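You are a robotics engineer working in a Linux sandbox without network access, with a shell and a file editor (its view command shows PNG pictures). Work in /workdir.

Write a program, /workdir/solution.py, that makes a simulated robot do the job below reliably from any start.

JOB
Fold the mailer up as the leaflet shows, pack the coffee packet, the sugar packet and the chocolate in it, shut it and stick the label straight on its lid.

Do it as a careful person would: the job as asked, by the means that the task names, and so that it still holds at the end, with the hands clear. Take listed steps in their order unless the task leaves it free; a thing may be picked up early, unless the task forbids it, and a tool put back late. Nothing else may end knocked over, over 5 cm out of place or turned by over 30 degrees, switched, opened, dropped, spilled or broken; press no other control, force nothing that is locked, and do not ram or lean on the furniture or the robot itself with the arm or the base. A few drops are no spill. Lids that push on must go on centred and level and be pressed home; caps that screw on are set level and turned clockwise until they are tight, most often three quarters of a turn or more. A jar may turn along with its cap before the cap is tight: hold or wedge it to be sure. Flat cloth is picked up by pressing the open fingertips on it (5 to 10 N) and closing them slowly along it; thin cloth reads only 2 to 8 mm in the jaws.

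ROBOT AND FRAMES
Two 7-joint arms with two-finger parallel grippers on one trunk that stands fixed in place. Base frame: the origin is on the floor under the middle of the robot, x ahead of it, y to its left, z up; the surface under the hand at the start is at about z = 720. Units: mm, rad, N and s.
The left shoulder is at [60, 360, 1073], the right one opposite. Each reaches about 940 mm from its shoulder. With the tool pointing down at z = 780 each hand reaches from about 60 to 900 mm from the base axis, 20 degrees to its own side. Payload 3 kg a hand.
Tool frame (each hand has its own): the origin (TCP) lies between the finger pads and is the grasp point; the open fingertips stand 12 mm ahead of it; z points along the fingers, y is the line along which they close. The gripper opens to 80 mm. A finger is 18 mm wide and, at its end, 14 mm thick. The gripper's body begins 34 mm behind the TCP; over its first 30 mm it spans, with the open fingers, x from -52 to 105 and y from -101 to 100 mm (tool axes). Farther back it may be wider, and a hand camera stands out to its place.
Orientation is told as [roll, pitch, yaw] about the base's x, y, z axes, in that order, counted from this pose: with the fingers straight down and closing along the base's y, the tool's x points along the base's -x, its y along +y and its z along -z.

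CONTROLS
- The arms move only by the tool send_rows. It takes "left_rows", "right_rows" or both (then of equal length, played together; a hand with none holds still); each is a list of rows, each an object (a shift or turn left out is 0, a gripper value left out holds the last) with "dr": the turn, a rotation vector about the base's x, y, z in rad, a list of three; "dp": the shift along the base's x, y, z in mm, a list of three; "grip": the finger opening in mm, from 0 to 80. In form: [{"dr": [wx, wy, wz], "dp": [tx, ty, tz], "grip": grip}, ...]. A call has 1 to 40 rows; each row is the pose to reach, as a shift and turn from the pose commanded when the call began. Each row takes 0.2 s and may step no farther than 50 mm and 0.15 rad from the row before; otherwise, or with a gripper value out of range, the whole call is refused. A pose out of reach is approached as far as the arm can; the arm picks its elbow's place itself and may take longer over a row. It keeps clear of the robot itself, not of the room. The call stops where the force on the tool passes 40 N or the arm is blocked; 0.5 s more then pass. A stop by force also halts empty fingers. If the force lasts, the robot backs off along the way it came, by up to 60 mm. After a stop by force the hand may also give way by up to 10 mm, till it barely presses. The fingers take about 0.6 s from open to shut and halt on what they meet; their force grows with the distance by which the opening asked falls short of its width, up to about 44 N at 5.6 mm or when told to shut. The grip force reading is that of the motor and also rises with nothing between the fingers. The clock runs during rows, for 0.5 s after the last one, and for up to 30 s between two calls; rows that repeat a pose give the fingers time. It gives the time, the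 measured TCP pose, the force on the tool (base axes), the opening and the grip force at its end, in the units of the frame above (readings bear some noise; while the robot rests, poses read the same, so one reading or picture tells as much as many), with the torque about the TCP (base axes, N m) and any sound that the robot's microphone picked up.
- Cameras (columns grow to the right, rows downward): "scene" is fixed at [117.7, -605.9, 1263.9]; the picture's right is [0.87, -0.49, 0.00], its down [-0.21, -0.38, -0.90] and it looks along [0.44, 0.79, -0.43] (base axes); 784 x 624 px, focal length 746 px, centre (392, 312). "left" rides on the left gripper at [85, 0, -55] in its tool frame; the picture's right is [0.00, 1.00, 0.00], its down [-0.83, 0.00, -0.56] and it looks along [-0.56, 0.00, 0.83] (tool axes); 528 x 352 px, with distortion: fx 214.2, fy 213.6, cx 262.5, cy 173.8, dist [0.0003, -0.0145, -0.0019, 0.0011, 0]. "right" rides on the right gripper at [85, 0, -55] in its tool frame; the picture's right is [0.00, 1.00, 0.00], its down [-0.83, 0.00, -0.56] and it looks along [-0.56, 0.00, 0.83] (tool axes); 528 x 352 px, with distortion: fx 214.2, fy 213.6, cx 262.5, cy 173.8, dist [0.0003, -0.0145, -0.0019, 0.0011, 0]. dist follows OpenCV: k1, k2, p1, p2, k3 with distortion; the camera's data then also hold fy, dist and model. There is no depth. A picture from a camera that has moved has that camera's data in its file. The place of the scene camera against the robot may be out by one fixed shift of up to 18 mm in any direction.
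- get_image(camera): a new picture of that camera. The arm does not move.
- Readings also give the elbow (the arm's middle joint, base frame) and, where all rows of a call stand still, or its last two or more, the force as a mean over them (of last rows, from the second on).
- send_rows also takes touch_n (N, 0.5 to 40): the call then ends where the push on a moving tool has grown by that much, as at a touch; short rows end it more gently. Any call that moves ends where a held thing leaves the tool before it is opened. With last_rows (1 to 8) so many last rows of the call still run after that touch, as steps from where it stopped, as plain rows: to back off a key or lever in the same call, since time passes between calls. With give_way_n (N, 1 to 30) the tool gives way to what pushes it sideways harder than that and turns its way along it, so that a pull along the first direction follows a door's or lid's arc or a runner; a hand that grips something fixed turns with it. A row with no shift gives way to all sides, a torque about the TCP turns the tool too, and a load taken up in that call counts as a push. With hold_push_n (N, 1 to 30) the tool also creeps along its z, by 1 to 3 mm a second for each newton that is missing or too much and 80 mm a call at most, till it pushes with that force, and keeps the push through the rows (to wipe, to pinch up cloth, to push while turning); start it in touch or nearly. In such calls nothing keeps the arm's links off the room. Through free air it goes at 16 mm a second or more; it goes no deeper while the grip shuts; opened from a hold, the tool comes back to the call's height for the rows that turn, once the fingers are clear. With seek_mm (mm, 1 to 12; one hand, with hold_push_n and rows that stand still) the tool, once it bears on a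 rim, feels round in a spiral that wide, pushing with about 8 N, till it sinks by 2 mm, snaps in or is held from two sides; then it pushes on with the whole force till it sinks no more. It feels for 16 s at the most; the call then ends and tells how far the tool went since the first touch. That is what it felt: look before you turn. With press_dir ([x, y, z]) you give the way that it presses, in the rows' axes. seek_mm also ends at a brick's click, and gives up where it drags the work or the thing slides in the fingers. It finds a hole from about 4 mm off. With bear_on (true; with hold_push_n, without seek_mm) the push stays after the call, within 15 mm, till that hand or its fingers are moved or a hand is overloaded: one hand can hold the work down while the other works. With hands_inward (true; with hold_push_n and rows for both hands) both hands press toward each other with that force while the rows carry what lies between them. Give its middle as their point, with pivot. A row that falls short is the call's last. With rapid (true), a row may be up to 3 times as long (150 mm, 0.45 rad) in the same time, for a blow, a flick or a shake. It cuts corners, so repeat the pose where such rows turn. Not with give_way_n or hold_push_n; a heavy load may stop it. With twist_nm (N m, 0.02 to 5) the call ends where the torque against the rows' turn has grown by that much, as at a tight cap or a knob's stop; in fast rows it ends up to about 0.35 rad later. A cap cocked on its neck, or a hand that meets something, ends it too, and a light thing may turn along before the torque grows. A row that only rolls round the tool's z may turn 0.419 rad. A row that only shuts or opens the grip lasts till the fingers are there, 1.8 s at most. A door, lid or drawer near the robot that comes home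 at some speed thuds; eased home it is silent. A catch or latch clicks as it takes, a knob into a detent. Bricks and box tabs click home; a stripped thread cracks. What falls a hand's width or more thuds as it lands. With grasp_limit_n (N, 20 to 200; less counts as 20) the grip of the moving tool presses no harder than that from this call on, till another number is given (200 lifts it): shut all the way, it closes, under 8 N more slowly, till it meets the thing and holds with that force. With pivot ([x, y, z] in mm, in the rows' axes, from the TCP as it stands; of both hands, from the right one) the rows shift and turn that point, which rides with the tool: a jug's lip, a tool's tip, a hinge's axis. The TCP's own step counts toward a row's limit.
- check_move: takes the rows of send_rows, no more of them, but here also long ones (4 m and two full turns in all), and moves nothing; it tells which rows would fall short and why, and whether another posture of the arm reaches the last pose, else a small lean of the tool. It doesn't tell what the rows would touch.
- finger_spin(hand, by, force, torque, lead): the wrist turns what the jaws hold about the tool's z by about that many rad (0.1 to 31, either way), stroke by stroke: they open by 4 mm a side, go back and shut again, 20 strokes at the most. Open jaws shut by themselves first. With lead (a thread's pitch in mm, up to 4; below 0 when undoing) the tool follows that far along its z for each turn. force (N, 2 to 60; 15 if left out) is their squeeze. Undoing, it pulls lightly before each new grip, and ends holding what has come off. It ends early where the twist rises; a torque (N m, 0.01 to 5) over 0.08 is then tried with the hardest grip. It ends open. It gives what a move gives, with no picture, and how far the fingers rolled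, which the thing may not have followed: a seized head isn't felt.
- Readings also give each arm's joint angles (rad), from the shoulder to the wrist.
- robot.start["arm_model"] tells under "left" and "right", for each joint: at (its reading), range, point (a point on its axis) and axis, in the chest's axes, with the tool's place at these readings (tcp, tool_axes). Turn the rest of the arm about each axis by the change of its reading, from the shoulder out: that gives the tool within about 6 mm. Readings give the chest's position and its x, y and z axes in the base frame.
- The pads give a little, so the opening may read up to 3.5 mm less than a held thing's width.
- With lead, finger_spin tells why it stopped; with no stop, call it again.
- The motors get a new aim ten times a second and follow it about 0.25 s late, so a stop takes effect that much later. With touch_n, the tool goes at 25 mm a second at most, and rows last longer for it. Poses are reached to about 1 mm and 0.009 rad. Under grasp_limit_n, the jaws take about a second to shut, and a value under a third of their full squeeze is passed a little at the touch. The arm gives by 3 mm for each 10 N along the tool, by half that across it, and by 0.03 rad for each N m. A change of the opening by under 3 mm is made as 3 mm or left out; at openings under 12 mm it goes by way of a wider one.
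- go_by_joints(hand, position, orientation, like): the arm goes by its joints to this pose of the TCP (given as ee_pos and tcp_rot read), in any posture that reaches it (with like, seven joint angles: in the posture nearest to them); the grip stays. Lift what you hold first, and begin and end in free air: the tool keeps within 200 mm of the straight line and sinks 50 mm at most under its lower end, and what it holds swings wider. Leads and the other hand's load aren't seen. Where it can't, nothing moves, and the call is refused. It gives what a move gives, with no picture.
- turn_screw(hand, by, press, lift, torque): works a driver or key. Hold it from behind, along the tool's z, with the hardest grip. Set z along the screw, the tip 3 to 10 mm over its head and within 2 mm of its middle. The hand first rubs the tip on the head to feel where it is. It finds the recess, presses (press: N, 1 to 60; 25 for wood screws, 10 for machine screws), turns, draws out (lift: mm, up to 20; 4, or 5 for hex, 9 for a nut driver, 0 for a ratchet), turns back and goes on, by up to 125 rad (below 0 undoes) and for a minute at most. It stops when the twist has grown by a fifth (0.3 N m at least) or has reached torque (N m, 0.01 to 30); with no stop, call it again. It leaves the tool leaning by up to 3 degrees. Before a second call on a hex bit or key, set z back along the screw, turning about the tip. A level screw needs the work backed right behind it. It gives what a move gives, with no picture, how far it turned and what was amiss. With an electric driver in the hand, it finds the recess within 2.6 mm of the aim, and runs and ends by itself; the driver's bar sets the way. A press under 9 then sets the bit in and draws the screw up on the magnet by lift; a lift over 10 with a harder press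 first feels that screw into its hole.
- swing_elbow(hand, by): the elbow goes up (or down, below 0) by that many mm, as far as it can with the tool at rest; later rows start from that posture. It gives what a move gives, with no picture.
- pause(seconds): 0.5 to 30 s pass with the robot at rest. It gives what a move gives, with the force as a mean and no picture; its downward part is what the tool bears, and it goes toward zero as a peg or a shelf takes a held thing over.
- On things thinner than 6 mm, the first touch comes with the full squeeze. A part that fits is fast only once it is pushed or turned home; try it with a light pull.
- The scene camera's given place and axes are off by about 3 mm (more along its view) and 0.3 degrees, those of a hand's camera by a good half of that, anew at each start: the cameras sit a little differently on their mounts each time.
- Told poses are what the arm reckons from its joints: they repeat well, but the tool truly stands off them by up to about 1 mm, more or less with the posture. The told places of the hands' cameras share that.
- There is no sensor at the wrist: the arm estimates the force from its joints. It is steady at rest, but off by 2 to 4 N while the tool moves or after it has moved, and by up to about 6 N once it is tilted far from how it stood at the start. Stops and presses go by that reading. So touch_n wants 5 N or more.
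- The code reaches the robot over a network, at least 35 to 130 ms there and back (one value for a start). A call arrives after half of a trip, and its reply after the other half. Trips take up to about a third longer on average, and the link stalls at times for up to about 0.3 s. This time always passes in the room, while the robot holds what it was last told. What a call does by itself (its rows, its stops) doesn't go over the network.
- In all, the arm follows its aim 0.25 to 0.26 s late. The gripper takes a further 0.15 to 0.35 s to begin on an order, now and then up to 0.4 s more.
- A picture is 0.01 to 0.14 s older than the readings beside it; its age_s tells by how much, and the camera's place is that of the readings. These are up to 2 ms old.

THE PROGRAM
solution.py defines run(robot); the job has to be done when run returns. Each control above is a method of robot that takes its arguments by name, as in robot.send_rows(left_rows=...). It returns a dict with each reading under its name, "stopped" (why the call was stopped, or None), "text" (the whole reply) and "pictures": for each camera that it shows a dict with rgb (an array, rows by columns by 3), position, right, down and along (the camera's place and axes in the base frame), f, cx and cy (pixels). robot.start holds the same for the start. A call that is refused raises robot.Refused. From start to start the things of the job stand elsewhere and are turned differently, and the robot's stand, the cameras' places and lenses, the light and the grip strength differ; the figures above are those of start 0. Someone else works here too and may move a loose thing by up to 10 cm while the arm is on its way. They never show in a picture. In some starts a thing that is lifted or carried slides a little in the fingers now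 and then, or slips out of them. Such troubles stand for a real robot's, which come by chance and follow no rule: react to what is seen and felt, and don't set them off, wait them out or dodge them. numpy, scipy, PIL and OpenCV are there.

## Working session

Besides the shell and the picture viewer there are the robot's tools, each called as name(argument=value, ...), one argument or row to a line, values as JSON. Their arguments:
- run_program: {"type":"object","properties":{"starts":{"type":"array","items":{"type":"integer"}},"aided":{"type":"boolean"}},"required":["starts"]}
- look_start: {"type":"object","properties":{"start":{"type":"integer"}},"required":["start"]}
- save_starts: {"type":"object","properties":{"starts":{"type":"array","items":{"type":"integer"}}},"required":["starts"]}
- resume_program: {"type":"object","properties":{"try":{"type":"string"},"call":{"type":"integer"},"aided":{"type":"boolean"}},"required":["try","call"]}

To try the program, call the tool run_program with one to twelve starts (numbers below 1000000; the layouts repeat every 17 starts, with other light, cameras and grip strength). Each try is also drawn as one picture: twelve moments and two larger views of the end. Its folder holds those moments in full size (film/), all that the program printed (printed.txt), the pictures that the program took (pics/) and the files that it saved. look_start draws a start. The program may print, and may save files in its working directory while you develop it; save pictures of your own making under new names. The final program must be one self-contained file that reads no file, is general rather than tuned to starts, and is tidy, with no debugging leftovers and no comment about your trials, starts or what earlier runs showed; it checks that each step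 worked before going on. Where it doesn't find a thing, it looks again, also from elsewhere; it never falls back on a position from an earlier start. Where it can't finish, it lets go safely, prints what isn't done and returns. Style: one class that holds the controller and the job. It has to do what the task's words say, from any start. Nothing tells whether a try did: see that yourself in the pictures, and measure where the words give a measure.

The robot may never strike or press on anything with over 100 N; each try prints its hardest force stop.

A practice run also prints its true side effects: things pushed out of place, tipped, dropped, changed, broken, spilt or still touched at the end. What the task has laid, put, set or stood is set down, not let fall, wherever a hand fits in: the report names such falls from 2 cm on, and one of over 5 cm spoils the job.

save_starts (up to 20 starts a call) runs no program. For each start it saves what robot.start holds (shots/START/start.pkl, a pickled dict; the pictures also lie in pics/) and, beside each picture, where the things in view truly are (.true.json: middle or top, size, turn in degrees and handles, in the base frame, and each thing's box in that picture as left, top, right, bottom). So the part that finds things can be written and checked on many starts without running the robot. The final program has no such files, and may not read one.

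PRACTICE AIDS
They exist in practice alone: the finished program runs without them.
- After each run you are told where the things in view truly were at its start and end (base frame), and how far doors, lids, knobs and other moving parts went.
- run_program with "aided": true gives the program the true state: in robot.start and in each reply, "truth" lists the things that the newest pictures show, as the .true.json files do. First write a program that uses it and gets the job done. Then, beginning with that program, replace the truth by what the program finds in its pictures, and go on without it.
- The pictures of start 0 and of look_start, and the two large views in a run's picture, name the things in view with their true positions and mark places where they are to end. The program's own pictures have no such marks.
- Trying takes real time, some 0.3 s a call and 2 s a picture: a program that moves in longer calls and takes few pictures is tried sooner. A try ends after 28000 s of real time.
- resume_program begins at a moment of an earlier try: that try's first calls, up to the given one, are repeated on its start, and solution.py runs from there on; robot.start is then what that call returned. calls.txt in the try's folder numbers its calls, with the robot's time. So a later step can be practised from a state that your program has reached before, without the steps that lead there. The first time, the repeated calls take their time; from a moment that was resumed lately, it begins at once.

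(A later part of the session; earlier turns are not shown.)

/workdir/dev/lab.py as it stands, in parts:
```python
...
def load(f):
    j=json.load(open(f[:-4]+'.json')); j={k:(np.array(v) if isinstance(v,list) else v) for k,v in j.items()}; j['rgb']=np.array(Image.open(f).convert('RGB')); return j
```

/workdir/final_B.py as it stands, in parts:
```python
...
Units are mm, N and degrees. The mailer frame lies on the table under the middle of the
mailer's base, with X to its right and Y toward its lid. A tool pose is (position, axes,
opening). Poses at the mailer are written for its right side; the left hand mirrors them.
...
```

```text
truly, at the start (base frame, mm): mailer middle [400.0, 101.0, 721.0], turned -84.0 degrees; coffee packet middle [452.0, 454.0, 738.0], turned -87.0 degrees; mailer inside top [404.0, 102.0, 723.0], turned -84.0 degrees; sugar packet middle [540.0, 454.0, 737.0], turned -92.0 degrees; chocolate middle [628.0, 454.0, 736.0], turned -88.0 degrees; label middle [581.0, -237.0, 795.0], turned -92.0 degrees; mailer right lid wing middle [623.0, 0.0, 721.0], turned to 0.0 degrees (shut 90.0, open 0.0); mailer right back ear middle [518.0, -23.0, 721.0], turned to 0.0 degrees (shut 90.0, open 0.0); mailer lid middle [608.0, 124.0, 721.0], turned to 0.0 degrees (shut 90.0, open 0.0); mailer back wall middle [505.0, 113.0, 721.0], turned to -0.0 degrees (shut 90.0, open 0.0); mailer tuck flap middle [708.0, 135.0, 721.0], turned to -0.0 degrees (shut 90.0, open 0.0); label feeder middle [607.0, -237.0, 757.0], turned -92.0 degrees; order board middle [547.0, 454.0, 735.0], turned -90.0 degrees; mailer right outer wall middle [416.0, -43.0, 721.0], turned to 0.0 degrees (shut 90.0, open 0.0); mailer right wall top middle [420.0, -82.0, 721.0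], turned to 0.0 degrees (shut 90.0, open 0.0); mailer right inner wall middle [424.0, -121.0, 721.0], turned to 0.0 degrees (shut 90.0, open 0.0)
truly, at the end (base frame, mm): mailer middle [461.0, 0.0, 721.0], turned -88.0 degrees; label middle [461.0, -14.0, 794.0], turned -88.0 degrees; mailer right wall top middle [463.0, -105.0, 795.0], turned to 80.2 degrees (shut 90.0, open 0.0); mailer left wall top middle [458.0, 105.0, 795.0], turned to 79.8 degrees (shut 90.0, open 0.0); mailer right lid wing middle [464.0, -97.0, 764.0], turned to 89.2 degrees (shut 90.0, open 0.0); mailer right outer wall middle [464.0, -108.0, 758.0], turned to 89.7 degrees (shut 90.0, open 0.0); mailer left lid wing middle [459.0, 97.0, 765.0], turned to 89.2 degrees (shut 90.0, open 0.0); mailer right inner wall middle [463.0, -101.0, 760.0], turned to 99.2 degrees (shut 90.0, open 0.0); mailer left outer wall middle [458.0, 109.0, 758.0], turned to 89.7 degrees (shut 90.0, open 0.0); mailer left inner wall middle [458.0, 101.0, 760.0], turned to 99.5 degrees (shut 90.0, open 0.0); label feeder middle [607.0, -237.0, 757.0], turned -92.0 degrees; mailer lid middle [461.0, 0.0, 792.0], turned to 91.4 degrees (shut 90.0, open 0.0); mailer front wall middle [391.0, -2.0, 758.0], turned to 89.4 degrees (shut 90.0, open 0.0); mailer back wall middle [529.0, 2.0, 758.0], turned to 90.6 degrees (shut 90.0, open 0.0); order board middle [547.0, 454.0, 735.0], turned -90.0 degrees; corn mill crank middle [460.0, -629.0, 905.0], turned to -0.0 degrees (shut 0.0, open 360.0)
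truly, parts that move: mailer right lid wing turns from 90 (shut) to 0 (open) degrees: 0 at the start, -97.7 to 150.2 on the way, 89.2 at the end; mailer right back ear turns from 90 (shut) to 0 (open) degrees: 0 at the start, -47 to 150.6 on the way, 89.6 at the end; mailer lid turns from 90 (shut) to 0 (open) degrees: 0 at the start, -4.8 to 91.4 on the way, 91.4 at the end; mailer back wall turns from 90 (shut) to 0 (open) degrees: -0 at the start, -1.4 to 152.7 on the way, 90.6 at the end; mailer tuck flap turns from 90 (shut) to 0 (open) degrees: -0 at the start, -0.2 to 110.9 on the way, 88.2 at the end; mailer right outer wall turns from 90 (shut) to 0 (open) degrees: 0 at the start, 0 to 90.4 on the way, 89.7 at the end; mailer right wall top turns from 90 (shut) to 0 (open) degrees: 0 at the start, -0.1 to 99.6 on the way, 80.2 at the end; mailer right inner wall turns from 90 (shut) to 0 (open) degrees: 0 at the start, -0.1 to 107.7 on the way, 99.2 at the end
The mailer is folded, packed, shut and labelled.

start 220: the program ran to its end; ended at 1102 s after 535 calls; force stops 0; side effects: none; picture: runs/124_start220/film.png
truly, at the start (base frame, mm): mailer middle [402.0, 37.0, 721.0], turned -101.0 degrees; coffee packet middle [454.0, 449.0, 738.0], turned -84.0 degrees; mailer inside top [406.0, 36.0, 723.0], turned -101.0 degrees; sugar packet middle [541.0, 454.0, 737.0], turned -89.0 degrees; chocolate middle [629.0, 459.0, 736.0], turned -85.0 degrees; label middle [546.0, -284.0, 795.0], turned -83.0 degrees; mailer right back ear middle [477.0, -117.0, 721.0], turned to 0.0 degrees (shut 90.0, open 0.0); mailer back wall middle [506.0, 16.0, 721.0], turned to -0.0 degrees (shut 90.0, open 0.0); order board middle [548.0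, 454.0, 735.0], turned -87.0 degrees; mailer right outer wall middle [373.0, -105.0, 721.0], turned to 0.0 degrees (shut 90.0, open 0.0); mailer right lid wing middle [584.0, -127.0, 721.0], turned to 0.0 degrees (shut 90.0, open 0.0); mailer right wall top middle [366.0, -144.0, 721.0], turned to 0.0 degrees (shut 90.0, open 0.0); mailer lid middle [607.0, -4.0, 721.0], turned to 0.0 degrees (shut 90.0, open 0.0); mailer right inner wall middle [358.0, -183.0, 721.0], turned to 0.0 degrees (shut 90.0, open 0.0); mailer left inner wall middle [446.0, 257.0, 721.0], turned to 0.0 degrees (shut 90.0, open 0.0); label feeder middle [572.0, -281.0, 757.0], turned -83.0 degrees
truly, at the end (base frame, mm): label middle [460.0, -18.0, 794.0], turned -88.0 degrees; mailer right wall top middle [460.0, -107.0, 795.0], turned to 78.3 degrees (shut 90.0, open 0.0); mailer left wall top middle [453.0, 104.0, 795.0], turned to 79.9 degrees (shut 90.0, open 0.0); mailer right lid wing middle [461.0, -99.0, 764.0], turned to 89.2 degrees (shut 90.0, open 0.0); mailer left lid wing middle [454.0, 96.0, 765.0], turned to 89.2 degrees (shut 90.0, open 0.0); mailer right outer wall middle [460.0, -110.0, 758.0], turned to 89.7 degrees (shut 90.0, open 0.0); mailer left outer wall middle [453.0, 107.0, 758.0], turned to 89.7 degrees (shut 90.0, open 0.0); mailer right inner wall middle [460.0, -103.0, 760.0], turned to 101.0 degrees (shut 90.0, open 0.0); mailer left inner wall middle [453.0, 100.0, 760.0], turned to 99.4 degrees (shut 90.0, open 0.0); label feeder middle [572.0, -281.0, 757.0], turned -83.0 degrees; mailer lid middle [457.0, -2.0, 792.0], turned to 91.5 degrees (shut 90.0, open 0.0); mailer front wall middle [387.0, -4.0, 758.0], turned to 89.3 degrees (shut 90.0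, open 0.0); mailer back wall middle [525.0, 1.0, 758.0], turned to 90.5 degrees (shut 90.0, open 0.0); order board middle [548.0, 454.0, 735.0], turned -87.0 degrees; corn mill crank middle [460.0, -629.0, 905.0], turned to -0.0 degrees (shut 0.0, open 360.0)
truly, parts that move: mailer right back ear turns from 90 (shut) to 0 (open) degrees: 0 at the start, -49 to 150.3 on the way, 89.6 at the end; mailer back wall turns from 90 (shut) to 0 (open) degrees: -0 at the start, -1.2 to 153.3 on the way, 90.5 at the end; mailer right outer wall turns from 90 (shut) to 0 (open) degrees: 0 at the start, 0 to 90.4 on the way, 89.7 at the end; mailer right lid wing turns from 90 (shut) to 0 (open) degrees: 0 at the start, -96.6 to 149.1 on the way, 89.2 at the end; mailer right wall top turns from 90 (shut) to 0 (open) degrees: 0 at the start, -0.2 to 99.7 on the way, 78.3 at the end; mailer lid turns from 90 (shut) to 0 (open) degrees: 0 at the start, -4.6 to 91.5 on the way, 91.5 at the end; mailer right inner wall turns from 90 (shut) to 0 (open) degrees: 0 at the start, -0.2 to 115.6 on the way, 101 at the end; mailer left inner wall turns from 90 (shut) to 0 (open) degrees: 0 at the start, -0.1 to 108.9 on the way, 99.4 at the end
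The mailer is folded, packed, shut and labelled.

start 221: the program ran to its end; ended at 1160 s after 556 calls; force stops 0; side effects: none; picture: runs/124_start221/film.png
truly, at the start (base frame, mm): mailer middle [459.0, 109.0, 721.0], turned -54.0 degrees; coffee packet middle [476.0, 484.0, 738.0], turned -85.0 degrees; mailer inside top [462.0, 112.0, 723.0], turned -54.0 degrees; sugar packet middle [564.0, 487.0, 737.0], turned -90.0 degrees; chocolate middle [652.0, 490.0, 736.0], turned -86.0 degrees; label middle [600.0, -202.0, 795.0], turned -71.0 degrees; order board middle [571.0, 487.0, 735.0], turned -88.0 degrees; mailer right wall top middle [567.0, -41.0, 721.0], turned to 0.0 degrees (shut 90.0, open 0.0); mailer right outer wall middle [543.0, -8.0, 721.0], turned to 0.0 degrees (shut 90.0, open 0.0); mailer right inner wall middle [590.0, -73.0, 721.0], turned to 0.0 degrees (shut 90.0, open 0.0); mailer right back ear middle [623.0, 60.0, 721.0], turned to 0.0 degrees (shut 90.0, open 0.0); label feeder middle [625.0, -193.0, 757.0], turned -71.0 degrees; mailer right front ear middle [454.0, -62.0, 721.0], turned to -0.0 degrees (shut 90.0, open 0.0); mailer left lid wing middle [556.0, 333.0, 721.0], turned to 0.0 degrees (shut 90.0, open 0.0); mailer right lid wing middle [702.0, 131.0, 721.0], turned to 0.0 degrees (shut 90.0, open 0.0); mailer left back ear middle [463.0, 281.0, 721.0], turned to 0.0 degrees (shut 90.0, open 0.0)
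truly, at the end (base frame, mm): label middle [459.0, -14.0, 794.0], turned -89.0 degrees; mailer right wall top middle [460.0, -103.0, 795.0], turned to 79.1 degrees (shut 90.0, open 0.0); mailer left wall top middle [454.0, 107.0, 795.0], turned to 78.0 degrees (shut 90.0, open 0.0); mailer right lid wing middle [460.0, -95.0, 764.0], turned to 89.2 degrees (shut 90.0, open 0.0); mailer right outer wall middle [460.0, -106.0, 758.0], turned to 89.7 degrees (shut 90.0, open 0.0); mailer left outer wall middle [454.0, 111.0, 758.0], turned to 89.7 degrees (shut 90.0, open 0.0); mailer right inner wall middle [460.0, -99.0, 760.0], turned to 100.2 degrees (shut 90.0, open 0.0); mailer left inner wall middle [454.0, 103.0, 760.0], turned to 101.3 degrees (shut 90.0, open 0.0); mailer lid middle [458.0, 2.0, 792.0], turned to 91.4 degrees (shut 90.0, open 0.0); label feeder middle [625.0, -193.0, 757.0], turned -71.0 degrees; mailer front wall middle [387.0, 0.0, 758.0], turned to 89.3 degrees (shut 90.0, open 0.0); mailer back wall middle [525.0, 4.0, 758.0], turned to 90.5 degrees (shut 90.0, open 0.0); corn mill crank middle [510.0, -579.0, 905.0], turned to -0.0 degrees (shut 0.0, open 360.0); order board middle [571.0, 487.0, 735.0], turned -88.0 degrees
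truly, parts that move: mailer right wall top turns from 90 (shut) to 0 (open) degrees: 0 at the start, -0.2 to 99.7 on the way, 79.1 at the end; mailer right outer wall turns from 90 (shut) to 0 (open) degrees: 0 at the start, 0 to 90.4 on the way, 89.7 at the end; mailer right inner wall turns from 90 (shut) to 0 (open) degrees: 0 at the start, -0.1 to 112.1 on the way, 100.2 at the end; mailer right back ear turns from 90 (shut) to 0 (open) degrees: 0 at the start, -29 to 151.7 on the way, 89.6 at the end; mailer right front ear turns from 90 (shut) to 0 (open) degrees: -0 at the start, -0 to 146.2 on the way, 89.6 at the end; mailer left lid wing turns from 90 (shut) to 0 (open) degrees: 0 at the start, -94.6 to 147.7 on the way, 89.2 at the end; mailer right lid wing turns from 90 (shut) to 0 (open) degrees: 0 at the start, -99.2 to 149.9 on the way, 89.2 at the end; mailer left back ear turns from 90 (shut) to 0 (open) degrees: 0 at the start, -29 to 150.2 on the way, 89.6 at the end
The mailer is folded, packed, shut and labelled.

start 222: the program ran to its end; ended at 1138 s after 551 calls; force stops 0; side effects: none; picture: runs/124_start222/film.png
truly, at the start (base frame, mm): mailer middle [502.0, -48.0, 721.0], turned -85.0 degrees; coffee packet middle [771.0, 347.0, 738.0], turned 82.0 degrees; mailer inside top [506.0, -48.0, 723.0], turned -85.0 degrees; sugar packet middle [685.0, 363.0, 737.0], turned 77.0 degrees; chocolate middle [599.0, 380.0, 736.0], turned 81.0 degrees; label middle [669.0, -373.0, 795.0], turned -108.0 degrees; mailer right outer wall middle [514.0, -193.0, 721.0], turned to 0.0 degrees (shut 90.0, open 0.0); mailer right back ear middle [617.0, -176.0, 721.0], turned to 0.0 degrees (shut 90.0, open 0.0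); mailer right wall top middle [517.0, -233.0, 721.0], turned to 0.0 degrees (shut 90.0, open 0.0); mailer back wall middle [607.0, -40.0, 721.0], turned to -0.0 degrees (shut 90.0, open 0.0); mailer right inner wall middle [520.0, -272.0, 721.0], turned to 0.0 degrees (shut 90.0, open 0.0); mailer right front ear middle [409.0, -193.0, 721.0], turned to -0.0 degrees (shut 90.0, open 0.0); mailer left inner wall middle [484.0, 175.0, 721.0], turned to 0.0 degrees (shut 90.0, open 0.0); mailer right lid wing middle [722.0, -156.0, 721.0], turned to 0.0 degrees (shut 90.0, open 0.0); mailer front wall middle [397.0, -57.0, 721.0], turned to 0.0 degrees (shut 90.0, open 0.0); mailer left wall top middle [487.0, 136.0, 721.0], turned to 0.0 degrees (shut 90.0, open 0.0)
truly, at the end (base frame, mm): label middle [456.0, -20.0, 794.0], turned -89.0 degrees; mailer left wall top middle [456.0, 104.0, 795.0], turned to 80.0 degrees (shut 90.0, open 0.0); mailer right wall top middle [458.0, -107.0, 795.0], turned to 79.6 degrees (shut 90.0, open 0.0); mailer left lid wing middle [457.0, 96.0, 765.0], turned to 89.2 degrees (shut 90.0, open 0.0); mailer left outer wall middle [456.0, 107.0, 758.0], turned to 89.7 degrees (shut 90.0, open 0.0); mailer right lid wing middle [459.0, -99.0, 764.0], turned to 89.2 degrees (shut 90.0, open 0.0); mailer right outer wall middle [458.0, -110.0, 758.0], turned to 89.7 degrees (shut 90.0, open 0.0); mailer left inner wall middle [456.0, 100.0, 760.0], turned to 99.3 degrees (shut 90.0, open 0.0); mailer right inner wall middle [458.0, -103.0, 760.0], turned to 99.7 degrees (shut 90.0, open 0.0); mailer lid middle [458.0, -2.0, 792.0], turned to 91.5 degrees (shut 90.0, open 0.0); mailer front wall middle [388.0, -2.0, 758.0], turned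 to 89.4 degrees (shut 90.0, open 0.0); mailer back wall middle [526.0, -1.0, 758.0], turned to 90.5 degrees (shut 90.0, open 0.0); label feeder middle [694.0, -381.0, 757.0], turned -108.0 degrees; order board middle [678.0, 365.0, 735.0], turned 79.0 degrees
truly, parts that move: mailer right outer wall turns from 90 (shut) to 0 (open) degrees: 0 at the start, 0 to 90.4 on the way, 89.7 at the end; mailer right back ear turns from 90 (shut) to 0 (open) degrees: 0 at the start, -50.4 to 152 on the way, 89.6 at the end; mailer right wall top turns from 90 (shut) to 0 (open) degrees: 0 at the start, -0.3 to 99.5 on the way, 79.6 at the end; mailer back wall turns from 90 (shut) to 0 (open) degrees: -0 at the start, -1.2 to 153.7 on the way, 90.5 at the end; mailer right inner wall turns from 90 (shut) to 0 (open) degrees: 0 at the start, -0.2 to 110.1 on the way, 99.7 at the end; mailer right front ear turns from 90 (shut) to 0 (open) degrees: -0 at the start, -0 to 143.3 on the way, 89.6 at the end; mailer left inner wall turns from 90 (shut) to 0 (open) degrees: 0 at the start, 0 to 107.8 on the way, 99.3 at the end; mailer right lid wing turns from 90 (shut) to 0 (open) degrees: 0 at the start, -94.2 to 150.4 on the way, 89.2 at the end
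The mailer is folded, packed, shut and labelled.

start 223: the program ran to its end; ended at 1169 s after 556 calls; force stops 0; side effects: none; picture: runs/124_start223/film.png
truly, at the start (base frame, mm): mailer middle [490.0, 107.0, 721.0], turned -69.0 degrees; coffee packet middle [599.0, 443.0, 738.0], turned -77.0 degrees; mailer inside top [494.0, 109.0, 723.0], turned -69.0 degrees; sugar packet middle [686.0, 457.0, 737.0], turned -82.0 degrees; chocolate middle [773.0, 472.0, 736.0], turned -78.0 degrees; label middle [659.0, -241.0, 795.0], turned -92.0 degrees; mailer right back ear middle [637.0, 18.0, 721.0], turned to 0.0 degrees (shut 90.0, open 0.0); mailer right lid wing middle [731.0, 67.0, 721.0], turned to 0.0 degrees (shut 90.0, open 0.0); mailer right wall top middle [557.0, -65.0, 721.0], turned to 0.0 degrees (shut 90.0, open 0.0); mailer right outer wall middle [542.0, -28.0, 721.0], turned to 0.0 degrees (shut 90.0, open 0.0); mailer right inner wall middle [571.0, -102.0, 721.0], turned to 0.0 degrees (shut 90.0, open 0.0); mailer back wall middle [589.0, 146.0, 721.0], turned to -0.0 degrees (shut 90.0, open 0.0); mailer lid middle [686.0, 183.0, 721.0], turned to 0.0 degrees (shut 90.0, open 0.0); label feeder middle [685.0, -242.0, 757.0], turned -92.0 degrees; mailer right front ear middle [442.0, -57.0, 721.0], turned to -0.0 degrees (shut 90.0, open 0.0); mailer left inner wall middle [409.0, 317.0, 721.0], turned to 0.0 degrees (shut 90.0, open 0.0)
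truly, at the end (base frame, mm): label middle [459.0, -19.0, 794.0], turned -90.0 degrees; mailer right wall top middle [461.0, -106.0, 795.0], turned to 79.8 degrees (shut 90.0, open 0.0); mailer left wall top middle [461.0, 104.0, 795.0], turned to 77.2 degrees (shut 90.0, open 0.0); mailer right lid wing middle [461.0, -98.0, 764.0], turned to 89.2 degrees (shut 90.0, open 0.0); mailer right outer wall middle [461.0, -109.0, 758.0], turned to 89.7 degrees (shut 90.0, open 0.0); mailer left lid wing middle [462.0, 97.0, 765.0], turned to 89.2 degrees (shut 90.0, open 0.0); mailer right inner wall middle [461.0, -102.0, 760.0], turned to 99.6 degrees (shut 90.0, open 0.0); mailer left outer wall middle [461.0, 108.0, 758.0], turned to 89.8 degrees (shut 90.0, open 0.0); mailer left inner wall middle [461.0, 101.0, 760.0], turned to 102.1 degrees (shut 90.0, open 0.0); mailer lid middle [461.0, -1.0, 792.0], turned to 91.1 degrees (shut 90.0, open 0.0); mailer front wall middle [392.0, -1.0, 758.0], turned to 89.4 degrees (shut 90.0, open 0.0); mailer back wall middle [529.0, -1.0, 758.0], turned to 90.8 degrees (shut 90.0, open 0.0); label feeder middle [685.0, -242.0, 757.0], turned -92.0 degrees; corn mill crank middle [560.0, -629.0, 905.0], turned to -0.0 degrees (shut 0.0, open 360.0)
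truly, parts that move: mailer right back ear turns from 90 (shut) to 0 (open) degrees: 0 at the start, -36.9 to 151.7 on the way, 89.6 at the end; mailer right lid wing turns from 90 (shut) to 0 (open) degrees: 0 at the start, -97.3 to 150.2 on the way, 89.2 at the end; mailer right wall top turns from 90 (shut) to 0 (open) degrees: 0 at the start, -0.1 to 99.7 on the way, 79.8 at the end; mailer right outer wall turns from 90 (shut) to 0 (open) degrees: 0 at the start, 0 to 90.4 on the way, 89.7 at the end; mailer right inner wall turns from 90 (shut) to 0 (open) degrees: 0 at the start, -0.1 to 108.9 on the way, 99.6 at the end; mailer back wall turns from 90 (shut) to 0 (open) degrees: -0 at the start, -1.3 to 150.2 on the way, 90.8 at the end; mailer lid turns from 90 (shut) to 0 (open) degrees: 0 at the start, -5.4 to 91.1 on the way, 91.1 at the end; mailer right front ear turns from 90 (shut) to 0 (open) degrees: -0 at the start, -0 to 145 on the way, 89.6 at the end
The mailer is folded, packed, shut and labelled.

start 224: the program ran to its end; ended at 1121 s after 551 calls; force stops 0; side effects: none; picture: runs/124_start224/film.png
truly, at the start (base frame, mm): mailer middle [484.0, 26.0, 721.0], turned -103.0 degrees; coffee packet middle [598.0, 493.0, 738.0], turned -110.0 degrees; mailer inside top [488.0, 25.0, 723.0], turned -103.0 degrees; sugar packet middle [679.0, 458.0, 737.0], turned -115.0 degrees; chocolate middle [760.0, 424.0, 736.0], turned -111.0 degrees; label middle [613.0, -308.0, 795.0], turned -116.0 degrees; mailer left inner wall middle [535.0, 245.0, 721.0], turned to 0.0 degrees (shut 90.0, open 0.0); mailer back wall middle [587.0, 2.0, 721.0], turned to -0.0 degrees (shut 90.0, open 0.0); mailer right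 back ear middle [555.0, -130.0, 721.0], turned to 0.0 degrees (shut 90.0, open 0.0); mailer right outer wall middle [452.0, -115.0, 721.0], turned to 0.0 degrees (shut 90.0, open 0.0); mailer left wall top middle [526.0, 206.0, 721.0], turned to 0.0 degrees (shut 90.0, open 0.0); mailer right wall top middle [443.0, -154.0, 721.0], turned to 0.0 degrees (shut 90.0, open 0.0); mailer right lid wing middle [661.0, -143.0, 721.0], turned to 0.0 degrees (shut 90.0, open 0.0); mailer left front ear middle [414.0, 183.0, 721.0], turned to -0.0 degrees (shut 90.0, open 0.0); mailer lid middle [688.0, -21.0, 721.0], turned to 0.0 degrees (shut 90.0, open 0.0); mailer left outer wall middle [517.0, 168.0, 721.0], turned to 0.0 degrees (shut 90.0, open 0.0)
truly, at the end (base frame, mm): mailer middle [456.0, -4.0, 721.0], turned -89.0 degrees; label middle [456.0, -23.0, 794.0], turned -90.0 degrees; mailer right wall top middle [458.0, -109.0, 795.0], turned to 81.6 degrees (shut 90.0, open 0.0); mailer left wall top middle [455.0, 101.0, 795.0], turned to 80.8 degrees (shut 90.0, open 0.0); mailer right lid wing middle [458.0, -101.0, 764.0], turned to 89.2 degrees (shut 90.0, open 0.0); mailer right outer wall middle [458.0, -113.0, 758.0], turned to 89.7 degrees (shut 90.0, open 0.0); mailer left lid wing middle [456.0, 93.0, 765.0], turned to 89.2 degrees (shut 90.0, open 0.0); mailer right inner wall middle [458.0, -105.0, 759.0], turned to 97.8 degrees (shut 90.0, open 0.0); mailer left outer wall middle [455.0, 104.0, 758.0], turned to 89.7 degrees (shut 90.0, open 0.0); mailer left inner wall middle [455.0, 97.0, 760.0], turned to 98.6 degrees (shut 90.0, open 0.0); mailer lid middle [457.0, -4.0, 792.0], turned to 91.2 degrees (shut 90.0, open 0.0); mailer front wall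 middle [387.0, -5.0, 758.0], turned to 89.4 degrees (shut 90.0, open 0.0); label feeder middle [636.0, -320.0, 757.0], turned -116.0 degrees; mailer back wall middle [525.0, -3.0, 758.0], turned to 90.7 degrees (shut 90.0, open 0.0); corn mill crank middle [560.0, -629.0, 905.0], turned to -0.0 degrees (shut 0.0, open 360.0); order board middle [685.0, 456.0, 735.0], turned -113.0 degrees
truly, parts that move: mailer left inner wall turns from 90 (shut) to 0 (open) degrees: 0 at the start, 0 to 107.6 on the way, 98.6 at the end; mailer back wall turns from 90 (shut) to 0 (open) degrees: -0 at the start, -1.2 to 151.8 on the way, 90.7 at the end; mailer right back ear turns from 90 (shut) to 0 (open) degrees: 0 at the start, -43.4 to 151.9 on the way, 89.6 at the end; mailer right outer wall turns from 90 (shut) to 0 (open) degrees: 0 at the start, 0 to 90.3 on the way, 89.7 at the end; mailer left wall top turns from 90 (shut) to 0 (open) degrees: 0 at the start, 0 to 99.4 on the way, 80.8 at the end; mailer right wall top turns from 90 (shut) to 0 (open) degrees: 0 at the start, -0.3 to 99.6 on the way, 81.6 at the end; mailer right lid wing turns from 90 (shut) to 0 (open) degrees: 0 at the start, -96.9 to 150.4 on the way, 89.2 at the end; mailer left front ear turns from 90 (shut) to 0 (open) degrees: -0 at the start, -0 to 145.6 on the way, 89.6 at the end
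The mailer is folded, packed, shut and labelled.

start 225: the program ran to its end; ended at 1142 s after 571 calls; force stops 0; side effects: none; picture: runs/124_start225/film.png
truly, at the start (base frame, mm): mailer middle [374.0, -87.0, 721.0], turned -97.0 degrees; coffee packet middle [441.0, 300.0, 738.0], turned -96.0 degrees; mailer inside top [377.0, -87.0, 723.0], turned -97.0 degrees; sugar packet middle [528.0, 286.0, 737.0], turned -101.0 degrees; chocolate middle [615.0, 272.0, 736.0], turned -97.0 degrees; label middle [495.0, -445.0, 795.0], turned -94.0 degrees; mailer right lid wing middle [567.0, -236.0, 721.0], turned to 0.0 degrees (shut 90.0, open 0.0); mailer lid middle [581.0, -112.0, 721.0], turned to 0.0 degrees (shut 90.0, open 0.0); mailer right back ear middle [460.0, -235.0, 721.0], turned to 0.0 degrees (shut 90.0, open 0.0); mailer tuck flap middle [681.0, -124.0, 721.0], turned to -0.0 degrees (shut 90.0, open 0.0); order board middle [535.0, 285.0, 735.0], turned -99.0 degrees; label feeder middle [521.0, -447.0, 757.0], turned -94.0 degrees; mailer back wall middle [478.0, -99.0, 721.0], turned to -0.0 degrees (shut 90.0, open 0.0); mailer left inner wall middle [401.0, 136.0, 721.0], turned to 0.0 degrees (shut 90.0, open 0.0); mailer left wall top middle [396.0, 97.0, 721.0], turned to 0.0 degrees (shut 90.0, open 0.0); mailer right outer wall middle [356.0, -230.0, 721.0], turned to 0.0 degrees (shut 90.0, open 0.0)
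truly, at the end (base frame, mm): label middle [461.0, -18.0, 794.0], turned -88.0 degrees; mailer left wall top middle [456.0, 104.0, 795.0], turned to 78.2 degrees (shut 90.0, open 0.0); mailer right wall top middle [461.0, -106.0, 795.0], turned to 79.6 degrees (shut 90.0, open 0.0); mailer left outer wall middle [456.0, 108.0, 758.0], turned to 89.7 degrees (shut 90.0, open 0.0); mailer right lid wing middle [461.0, -98.0, 764.0], turned to 89.2 degrees (shut 90.0, open 0.0); mailer right outer wall middle [461.0, -109.0, 758.0], turned to 89.7 degrees (shut 90.0, open 0.0); mailer left inner wall middle [456.0, 101.0, 760.0], turned to 101.1 degrees (shut 90.0, open 0.0); mailer right inner wall middle [461.0, -102.0, 760.0], turned to 99.7 degrees (shut 90.0, open 0.0); mailer lid middle [459.0, -1.0, 792.0], turned to 91.3 degrees (shut 90.0, open 0.0); order board middle [535.0, 285.0, 735.0], turned -99.0 degrees; mailer front wall middle [389.0, -2.0, 758.0], turned to 89.3 degrees (shut 90.0, open 0.0); mailer back wall middle [527.0, 1.0, 758.0], turned to 90.7 degrees (shut 90.0, open 0.0); label feeder middle [521.0, -447.0, 757.0], turned -94.0 degrees
truly, parts that move: mailer right lid wing turns from 90 (shut) to 0 (open) degrees: 0 at the start, -94.7 to 150.6 on the way, 89.2 at the end; mailer lid turns from 90 (shut) to 0 (open) degrees: 0 at the start, -5.2 to 91.3 on the way, 91.3 at the end; mailer right back ear turns from 90 (shut) to 0 (open) degrees: 0 at the start, -45.1 to 150.1 on the way, 89.6 at the end; mailer tuck flap turns from 90 (shut) to 0 (open) degrees: -0 at the start, -1 to 111 on the way, 88.3 at the end; mailer back wall turns from 90 (shut) to 0 (open) degrees: -0 at the start, -1.6 to 152.1 on the way, 90.7 at the end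; mailer left inner wall turns from 90 (shut) to 0 (open) degrees: 0 at the start, -0.1 to 114 on the way, 101.1 at the end; mailer left wall top turns from 90 (shut) to 0 (open) degrees: 0 at the start, -0.1 to 99.5 on the way, 78.2 at the end; mailer right outer wall turns from 90 (shut) to 0 (open) degrees: 0 at the start, 0 to 90.3 on the way, 89.7 at the end
The mailer is folded, packed, shut and labelled.

start 226: the program ran to its end; ended at 1127 s after 566 calls; force stops 0; side effects: none; picture: runs/124_start226/film.png
truly, at the start (base frame, mm): mailer middle [503.0, -68.0, 721.0], turned -60.0 degrees; coffee packet middle [572.0, 337.0, 738.0], turned -99.0 degrees; mailer inside top [506.0, -66.0, 723.0], turned -60.0 degrees; sugar packet middle [658.0, 319.0, 737.0], turned -104.0 degrees; chocolate middle [744.0, 301.0, 736.0], turned -100.0 degrees; label middle [669.0, -431.0, 795.0], turned -122.0 degrees; mailer front wall middle [412.0, -121.0, 721.0], turned to 0.0 degrees (shut 90.0, open 0.0); mailer right front ear middle [482.0, -238.0, 721.0], turned to -0.0 degrees (shut 90.0, open 0.0); mailer right outer wall middle [576.0, -193.0, 721.0], turned to 0.0 degrees (shut 90.0, open 0.0); mailer right wall top middle [597.0, -227.0, 721.0], turned to 0.0 degrees (shut 90.0, open 0.0); mailer back wall middle [594.0, -14.0, 721.0], turned to -0.0 degrees (shut 90.0, open 0.0); mailer right back ear middle [662.0, -132.0, 721.0], turned to 0.0 degrees (shut 90.0, open 0.0); mailer right inner wall middle [616.0, -261.0, 721.0], turned to 0.0 degrees (shut 90.0, open 0.0); order board middle [665.0, 318.0, 735.0], turned -102.0 degrees; mailer left lid wing middle [621.0, 146.0, 721.0], turned to 0.0 degrees (shut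 90.0, open 0.0); mailer left front ear middle [344.0, -3.0, 721.0], turned to -0.0 degrees (shut 90.0, open 0.0)
truly, at the end (base frame, mm): label middle [461.0, -17.0, 794.0], turned -89.0 degrees; mailer right wall top middle [463.0, -104.0, 795.0], turned to 79.1 degrees (shut 90.0, open 0.0); mailer left wall top middle [460.0, 106.0, 795.0], turned to 77.8 degrees (shut 90.0, open 0.0); mailer right lid wing middle [463.0, -96.0, 764.0], turned to 89.2 degrees (shut 90.0, open 0.0); mailer right outer wall middle [463.0, -107.0, 758.0], turned to 89.7 degrees (shut 90.0, open 0.0); mailer right inner wall middle [463.0, -100.0, 760.0], turned to 100.2 degrees (shut 90.0, open 0.0); mailer left outer wall middle [460.0, 110.0, 758.0], turned to 89.7 degrees (shut 90.0, open 0.0); mailer left inner wall middle [460.0, 103.0, 760.0], turned to 101.5 degrees (shut 90.0, open 0.0); mailer lid middle [462.0, 1.0, 792.0], turned to 91.4 degrees (shut 90.0, open 0.0); mailer front wall middle [392.0, 1.0, 758.0], turned to 89.4 degrees (shut 90.0, open 0.0); mailer back wall middle [530.0, 2.0, 758.0], turned to 90.6 degrees (shut 90.0, open 0.0); order board middle [665.0, 318.0, 735.0], turned -102.0 degrees; label feeder middle [691.0, -445.0, 757.0], turned -122.0 degrees
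truly, parts that move: mailer front wall turns from 90 (shut) to 0 (open) degrees: 0 at the start, -5.5 to 90.7 on the way, 89.4 at the end; mailer right front ear turns from 90 (shut) to 0 (open) degrees: -0 at the start, -0 to 145.1 on the way, 89.6 at the end; mailer right outer wall turns from 90 (shut) to 0 (open) degrees: 0 at the start, 0 to 90.4 on the way, 89.7 at the end; mailer right wall top turns from 90 (shut) to 0 (open) degrees: 0 at the start, -0.1 to 99.6 on the way, 79.1 at the end; mailer back wall turns from 90 (shut) to 0 (open) degrees: -0 at the start, -1.4 to 152.8 on the way, 90.6 at the end; mailer right back ear turns from 90 (shut) to 0 (open) degrees: 0 at the start, -47.3 to 152.8 on the way, 89.6 at the end; mailer right inner wall turns from 90 (shut) to 0 (open) degrees: 0 at the start, 0 to 110.2 on the way, 100.2 at the end; mailer left lid wing turns from 90 (shut) to 0 (open) degrees: 0 at the start, -94.4 to 149.7 on the way, 89.2 at the end
The mailer is folded, packed, shut and labelled.

start 227: the program ran to its end; ended at 1130 s after 550 calls; force stops 0; side effects: none; picture: runs/124_start227/film.png
truly, at the start (base frame, mm): mailer middle [405.0, -47.0, 721.0], turned -94.0 degrees; coffee packet middle [448.0, 310.0, 738.0], turned -84.0 degrees; mailer inside top [409.0, -47.0, 723.0], turned -94.0 degrees; sugar packet middle [536.0, 315.0, 737.0], turned -89.0 degrees; chocolate middle [624.0, 319.0, 736.0], turned -85.0 degrees; label middle [581.0, -387.0, 795.0], turned -119.0 degrees; mailer left inner wall middle [422.0, 177.0, 721.0], turned to 0.0 degrees (shut 90.0, open 0.0); mailer right back ear middle [499.0, -190.0, 721.0], turned to 0.0 degrees (shut 90.0, open 0.0); order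 board middle [543.0, 315.0, 735.0], turned -87.0 degrees; mailer right lid wing middle [606.0, -187.0, 721.0], turned to 0.0 degrees (shut 90.0, open 0.0); mailer left wall top middle [419.0, 138.0, 721.0], turned to 0.0 degrees (shut 90.0, open 0.0); mailer back wall middle [511.0, -55.0, 721.0], turned to -0.0 degrees (shut 90.0, open 0.0); mailer lid middle [614.0, -62.0, 721.0], turned to 0.0 degrees (shut 90.0, open 0.0); mailer left outer wall middle [416.0, 98.0, 721.0], turned to 0.0 degrees (shut 90.0, open 0.0); mailer left back ear middle [519.0, 81.0, 721.0], turned to 0.0 degrees (shut 90.0, open 0.0); mailer right outer wall middle [394.0, -191.0, 721.0], turned to 0.0 degrees (shut 90.0, open 0.0)
truly, at the end (base frame, mm): label middle [456.0, -18.0, 794.0], turned -91.0 degrees; mailer right wall top middle [454.0, -106.0, 795.0], turned to 79.9 degrees (shut 90.0, open 0.0); mailer left wall top middle [457.0, 104.0, 795.0], turned to 78.2 degrees (shut 90.0, open 0.0); mailer right lid wing middle [455.0, -98.0, 764.0], turned to 89.2 degrees (shut 90.0, open 0.0); mailer left lid wing middle [458.0, 97.0, 765.0], turned to 89.2 degrees (shut 90.0, open 0.0); mailer right outer wall middle [454.0, -109.0, 758.0], turned to 89.7 degrees (shut 90.0, open 0.0); mailer left outer wall middle [457.0, 108.0, 758.0], turned to 89.7 degrees (shut 90.0, open 0.0); mailer right inner wall middle [454.0, -102.0, 760.0], turned to 99.4 degrees (shut 90.0, open 0.0); mailer left inner wall middle [457.0, 101.0, 760.0], turned to 101.1 degrees (shut 90.0, open 0.0); mailer lid middle [456.0, -1.0, 792.0], turned to 91.5 degrees (shut 90.0, open 0.0); order board middle [543.0, 315.0, 735.0], turned -87.0 degrees; mailer front wall middle [386.0, 0.0, 758.0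], turned to 89.3 degrees (shut 90.0, open 0.0); mailer tuck flap middle [389.0, 0.0, 757.0], turned to 88.1 degrees (shut 90.0, open 0.0); mailer back wall middle [524.0, -2.0, 758.0], turned to 90.5 degrees (shut 90.0, open 0.0); label feeder middle [604.0, -400.0, 757.0], turned -119.0 degrees
truly, parts that move: mailer left inner wall turns from 90 (shut) to 0 (open) degrees: 0 at the start, -0.1 to 116.8 on the way, 101.1 at the end; mailer right back ear turns from 90 (shut) to 0 (open) degrees: 0 at the start, -47.5 to 151.5 on the way, 89.6 at the end; mailer right lid wing turns from 90 (shut) to 0 (open) degrees: 0 at the start, -95.1 to 150.5 on the way, 89.2 at the end; mailer left wall top turns from 90 (shut) to 0 (open) degrees: 0 at the start, -0.2 to 99.4 on the way, 78.2 at the end; mailer back wall turns from 90 (shut) to 0 (open) degrees: -0 at the start, -1.5 to 152.9 on the way, 90.5 at the end; mailer lid turns from 90 (shut) to 0 (open) degrees: 0 at the start, -5.3 to 91.5 on the way, 91.5 at the end; mailer left outer wall turns from 90 (shut) to 0 (open) degrees: 0 at the start, -0.1 to 90.3 on the way, 89.7 at the end; mailer left back ear turns from 90 (shut) to 0 (open) degrees: 0 at the start, -47.5 to 151.7 on the way, 89.6 at the end
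The mailer is folded, packed, shut and labelled.
```

```bash
cd /workdir/runs; ls 124_start217 124_start217/film; ls 124_start217/pics | wc -l; ls 124_start217/pics | tail -30; grep -n -i "stop" 124_start217/calls.txt | head -30; head -5 124_start217/calls.txt
```

```text
124_start217:
calls.txt
film
film.png
pics
printed.txt
solution.py

124_start217/film:
00_0s.png
01_34s.png
02_82s.png
03_126s.png
04_182s.png
05_259s.png
06_365s.png
07_512s.png
08_712s.png
09_833s.png
10_974s.png
11_1124s.png
140
467_right.json
467_right.png
489_left.json
489_left.png
508_right.json
508_right.png
525_left.json
525_left.png
539_left.json
539_left.png
540_right.json
540_right.png
543_right.json
543_right.png
548_right.json
548_right.png
557_left.json
557_left.png
587_left.json
587_left.png
588_right.json
588_right.png
589_left.json
589_left.png
590_right.json
590_right.png
605_left.json
605_left.png
606_right.json
606_right.png
1 1.8 s send_rows
2 1.9 s get_image
3 2.0 s get_image
4 6.3 s get_image
5 6.6 s get_image
```

View /workdir/runs/124_start217/film.png

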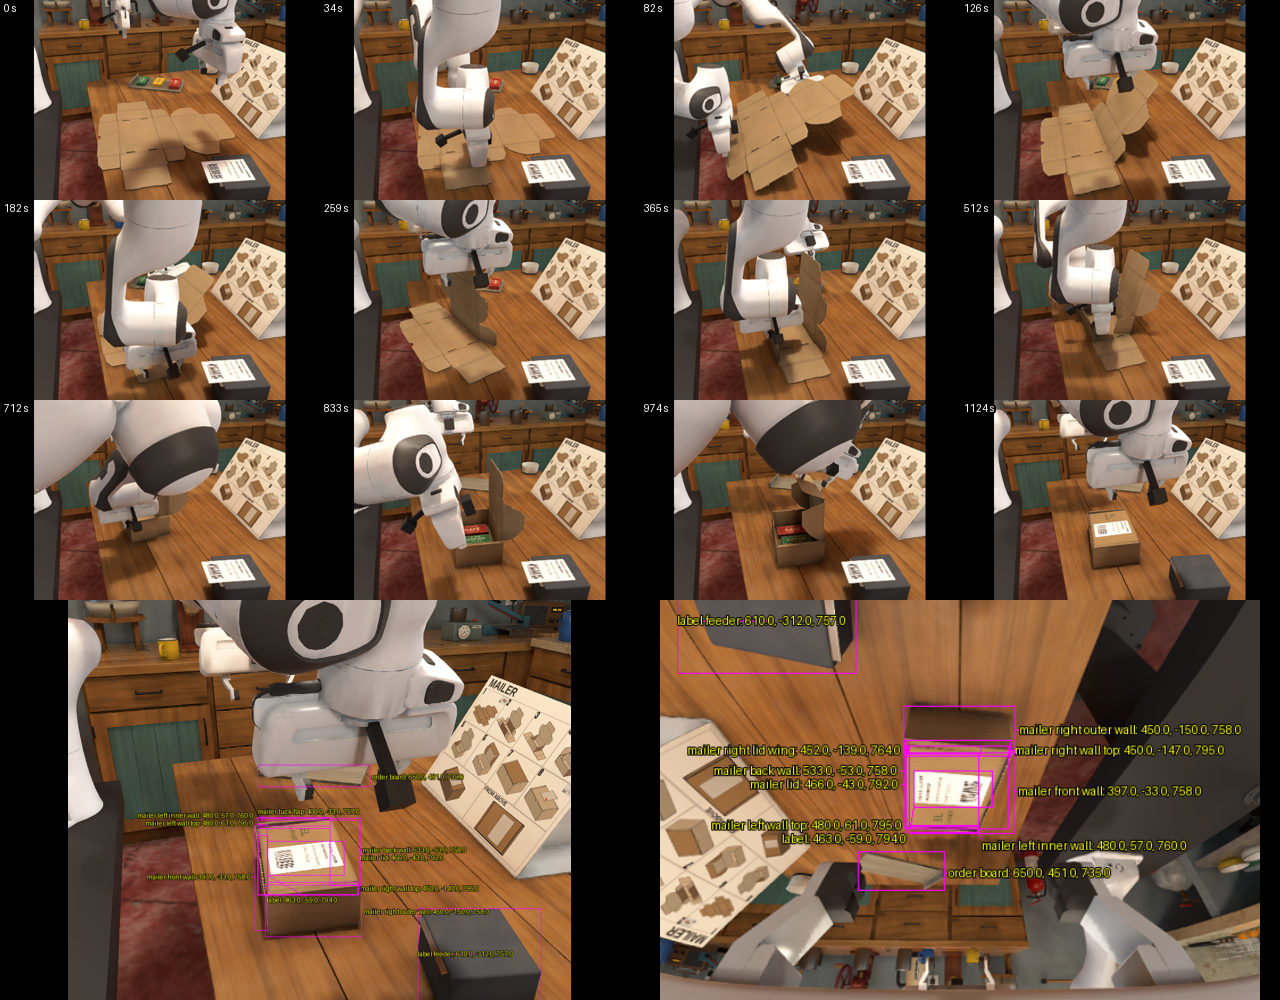

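```bash
cd /workdir; export OMP_NUM_THREADS=1 OPENBLAS_NUM_THREADS=1; cat > /tmp/inside.py <<'EOF'
import sys,glob,json,cv2,numpy as np
run=sys.argv[1]; tiles=[]; ends=[]
for d in sorted(glob.glob('/workdir/runs/%s_start*'%run)):
    last=None; n=0
    for f in sorted(glob.glob(d+'/pics/*_left.json')):
        j=json.load(open(f)); p=np.array(j['position'])
        if abs(p[2]-(720+160+55))<6 and abs(p[1])<120 and p[0]<440: last=f; n+=1
    im=cv2.imread(last[:-4]+'png')[20:300,110:420]; cv2.putText(im,'%s n=%d'%(d[-3:],n),(4,18),0,0.6,(255,255,255),2); tiles.append(im)
    e=cv2.imread(sorted(glob.glob(d+'/film/*.png'))[-1]); h,w=e.shape[:2]; e=cv2.resize(e[int(h*.35):int(h*.95),int(w*.2):int(w*.75)],(310,280)); cv2.putText(e,d[-3:],(4,18),0,0.6,(255,255,255),2); ends.append(e)
for name,t in (('inside',tiles),('ends',ends)):
    while len(t)%4: t.append(t[0]*0)
    cv2.imwrite('/workdir/dev/%s_%s.png'%(name,run),np.vstack([np.hstack(t[i:i+4]) for i in range(0,len(t),4)]))
EOF
python /tmp/inside.py 124; cat dev/replay.py | head -60; cat runs/124_start217/pics/467_right.json | head -40
```

```text
# replay.py RUNDIR [first picture number to print] : feeds a final build's recorded pictures to its own code, without a robot
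import sys,glob,os,pickle,traceback; sys.path.insert(0,'/workdir/dev'); import cam
d='/workdir/runs/'+sys.argv[1]; FIRST=int(sys.argv[2]) if len(sys.argv)>2 else 0
exec(open(os.environ.get('SRC',d+'/solution.py')).read())
np.set_printoptions(suppress=True,linewidth=220,precision=1)
files=sorted(f for f in glob.glob(d+'/pics/*.png') if not os.path.basename(f).startswith('000'))
class Fake:
    class Refused(Exception): pass
    def __init__(s): s.start=cam.start(0); s.st=dict(s.start); s.k=0; s.last=[]
    def send_rows(s,left_rows=None,right_rows=None,**kw):
        st=dict(s.st); st['stopped']=None; st['text']='click click'
        for h,rows in (('left',left_rows),('right',right_rows)):
            if rows:
                for row in rows:
                    if 'grip' in row: st[h+'_gripper_width']=row['grip']
                st[h+'_ee_pos']=st[h+'_ee_pos']+np.array(row['dp']); st[h+'_tcp_rot']=(Rotation.from_rotvec(row['dr'])*Rotation.from_euler('xyz',st[h+'_tcp_rot'])).as_euler('xyz')
        s.st=st; return st
    def get_image(s,camera):
        if s.k>=len(files): raise KeyError('no more pictures')
        f=files[s.k]
        if camera not in os.path.basename(f): print('   (other camera next: step broke off)'); raise RuntimeError('other camera')
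        s.k+=1; s.last.append(int(os.path.basename(f)[:3])); return {'pictures':{camera:cam.load(f)}}
LOG=[]
def short(n): return ''.join(w[0] for w in n.split()).upper() if ' ' in n else n
class Re(MailerJob):
    def tidy_arm(s,h): pass
    def bear(s,h,f): s.loaded.add(h)
    def seize(s,h,*a,**k): s.grip(h,3)
    def width(s,h): return max(3,super().width(h))
    def holds_label(s): s.hl=getattr(s,'hl',0)+1; return s.hl%3!=1
    def match(s,guesses,hands):
        s.robot.last=[]; prior=s.place.copy(),dict(s.shape); name=next(f.name for f in traceback.extract_stack()[-2::-1] if f.name!='look')
        pics=super().match(guesses,hands); guess={k:v for g in guesses for k,v in g.items()}
        st,w=agreement(pics,s.place,s.shape) if pics else (np.zeros(1),np.zeros(1)); q=np.sum((st>0.35)*w)/(w.sum()+20)
        LOG.append(dict(name=name,pics=list(s.robot.last),hands=list(hands),prior=prior,got=(s.place.copy(),dict(s.shape)),guesses=guesses,holder=s.holder,mounting=s.mounting,obstacles=s.obstacles,edge=s.edge))
        if s.robot.last[0]>=FIRST: print(name[:16].ljust(16),s.robot.last,s.place,'q%.2f'%q,' '.join('%s=%.0f'%(short(k),s.shape[k]) for k in guess),flush=True)
        return pics
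    def find(s,name):
        s.robot.last=[]; r=super().find(name)
        if s.robot.last[0]>=FIRST: print('  find',name,s.robot.last,*r)
        return r
    def is_packed(s,name):
        r=super().is_packed(name)
        if s.robot.last[-1]>=FIRST: print('  packed',name,r)
        return r
try: Re(Fake()).run()
except KeyError as e: print(e)
pickle.dump(LOG,open('/tmp/replay_%s.pkl'%sys.argv[1],'wb'))
{"position": [459.2, -312.9, 1037.2], "right": [-1.0, 0.0013, 0.0006], "down": [0.0013, 0.6143, 0.789], "along": [0.0007, 0.789, -0.6143], "f": 214.2, "cx": 262.5, "cy": 173.8, "fy": 213.6, "dist": [0.0003, -0.0145, -0.0019, 0.0011, 0], "model": "radial", "age_s": 0.04}
```

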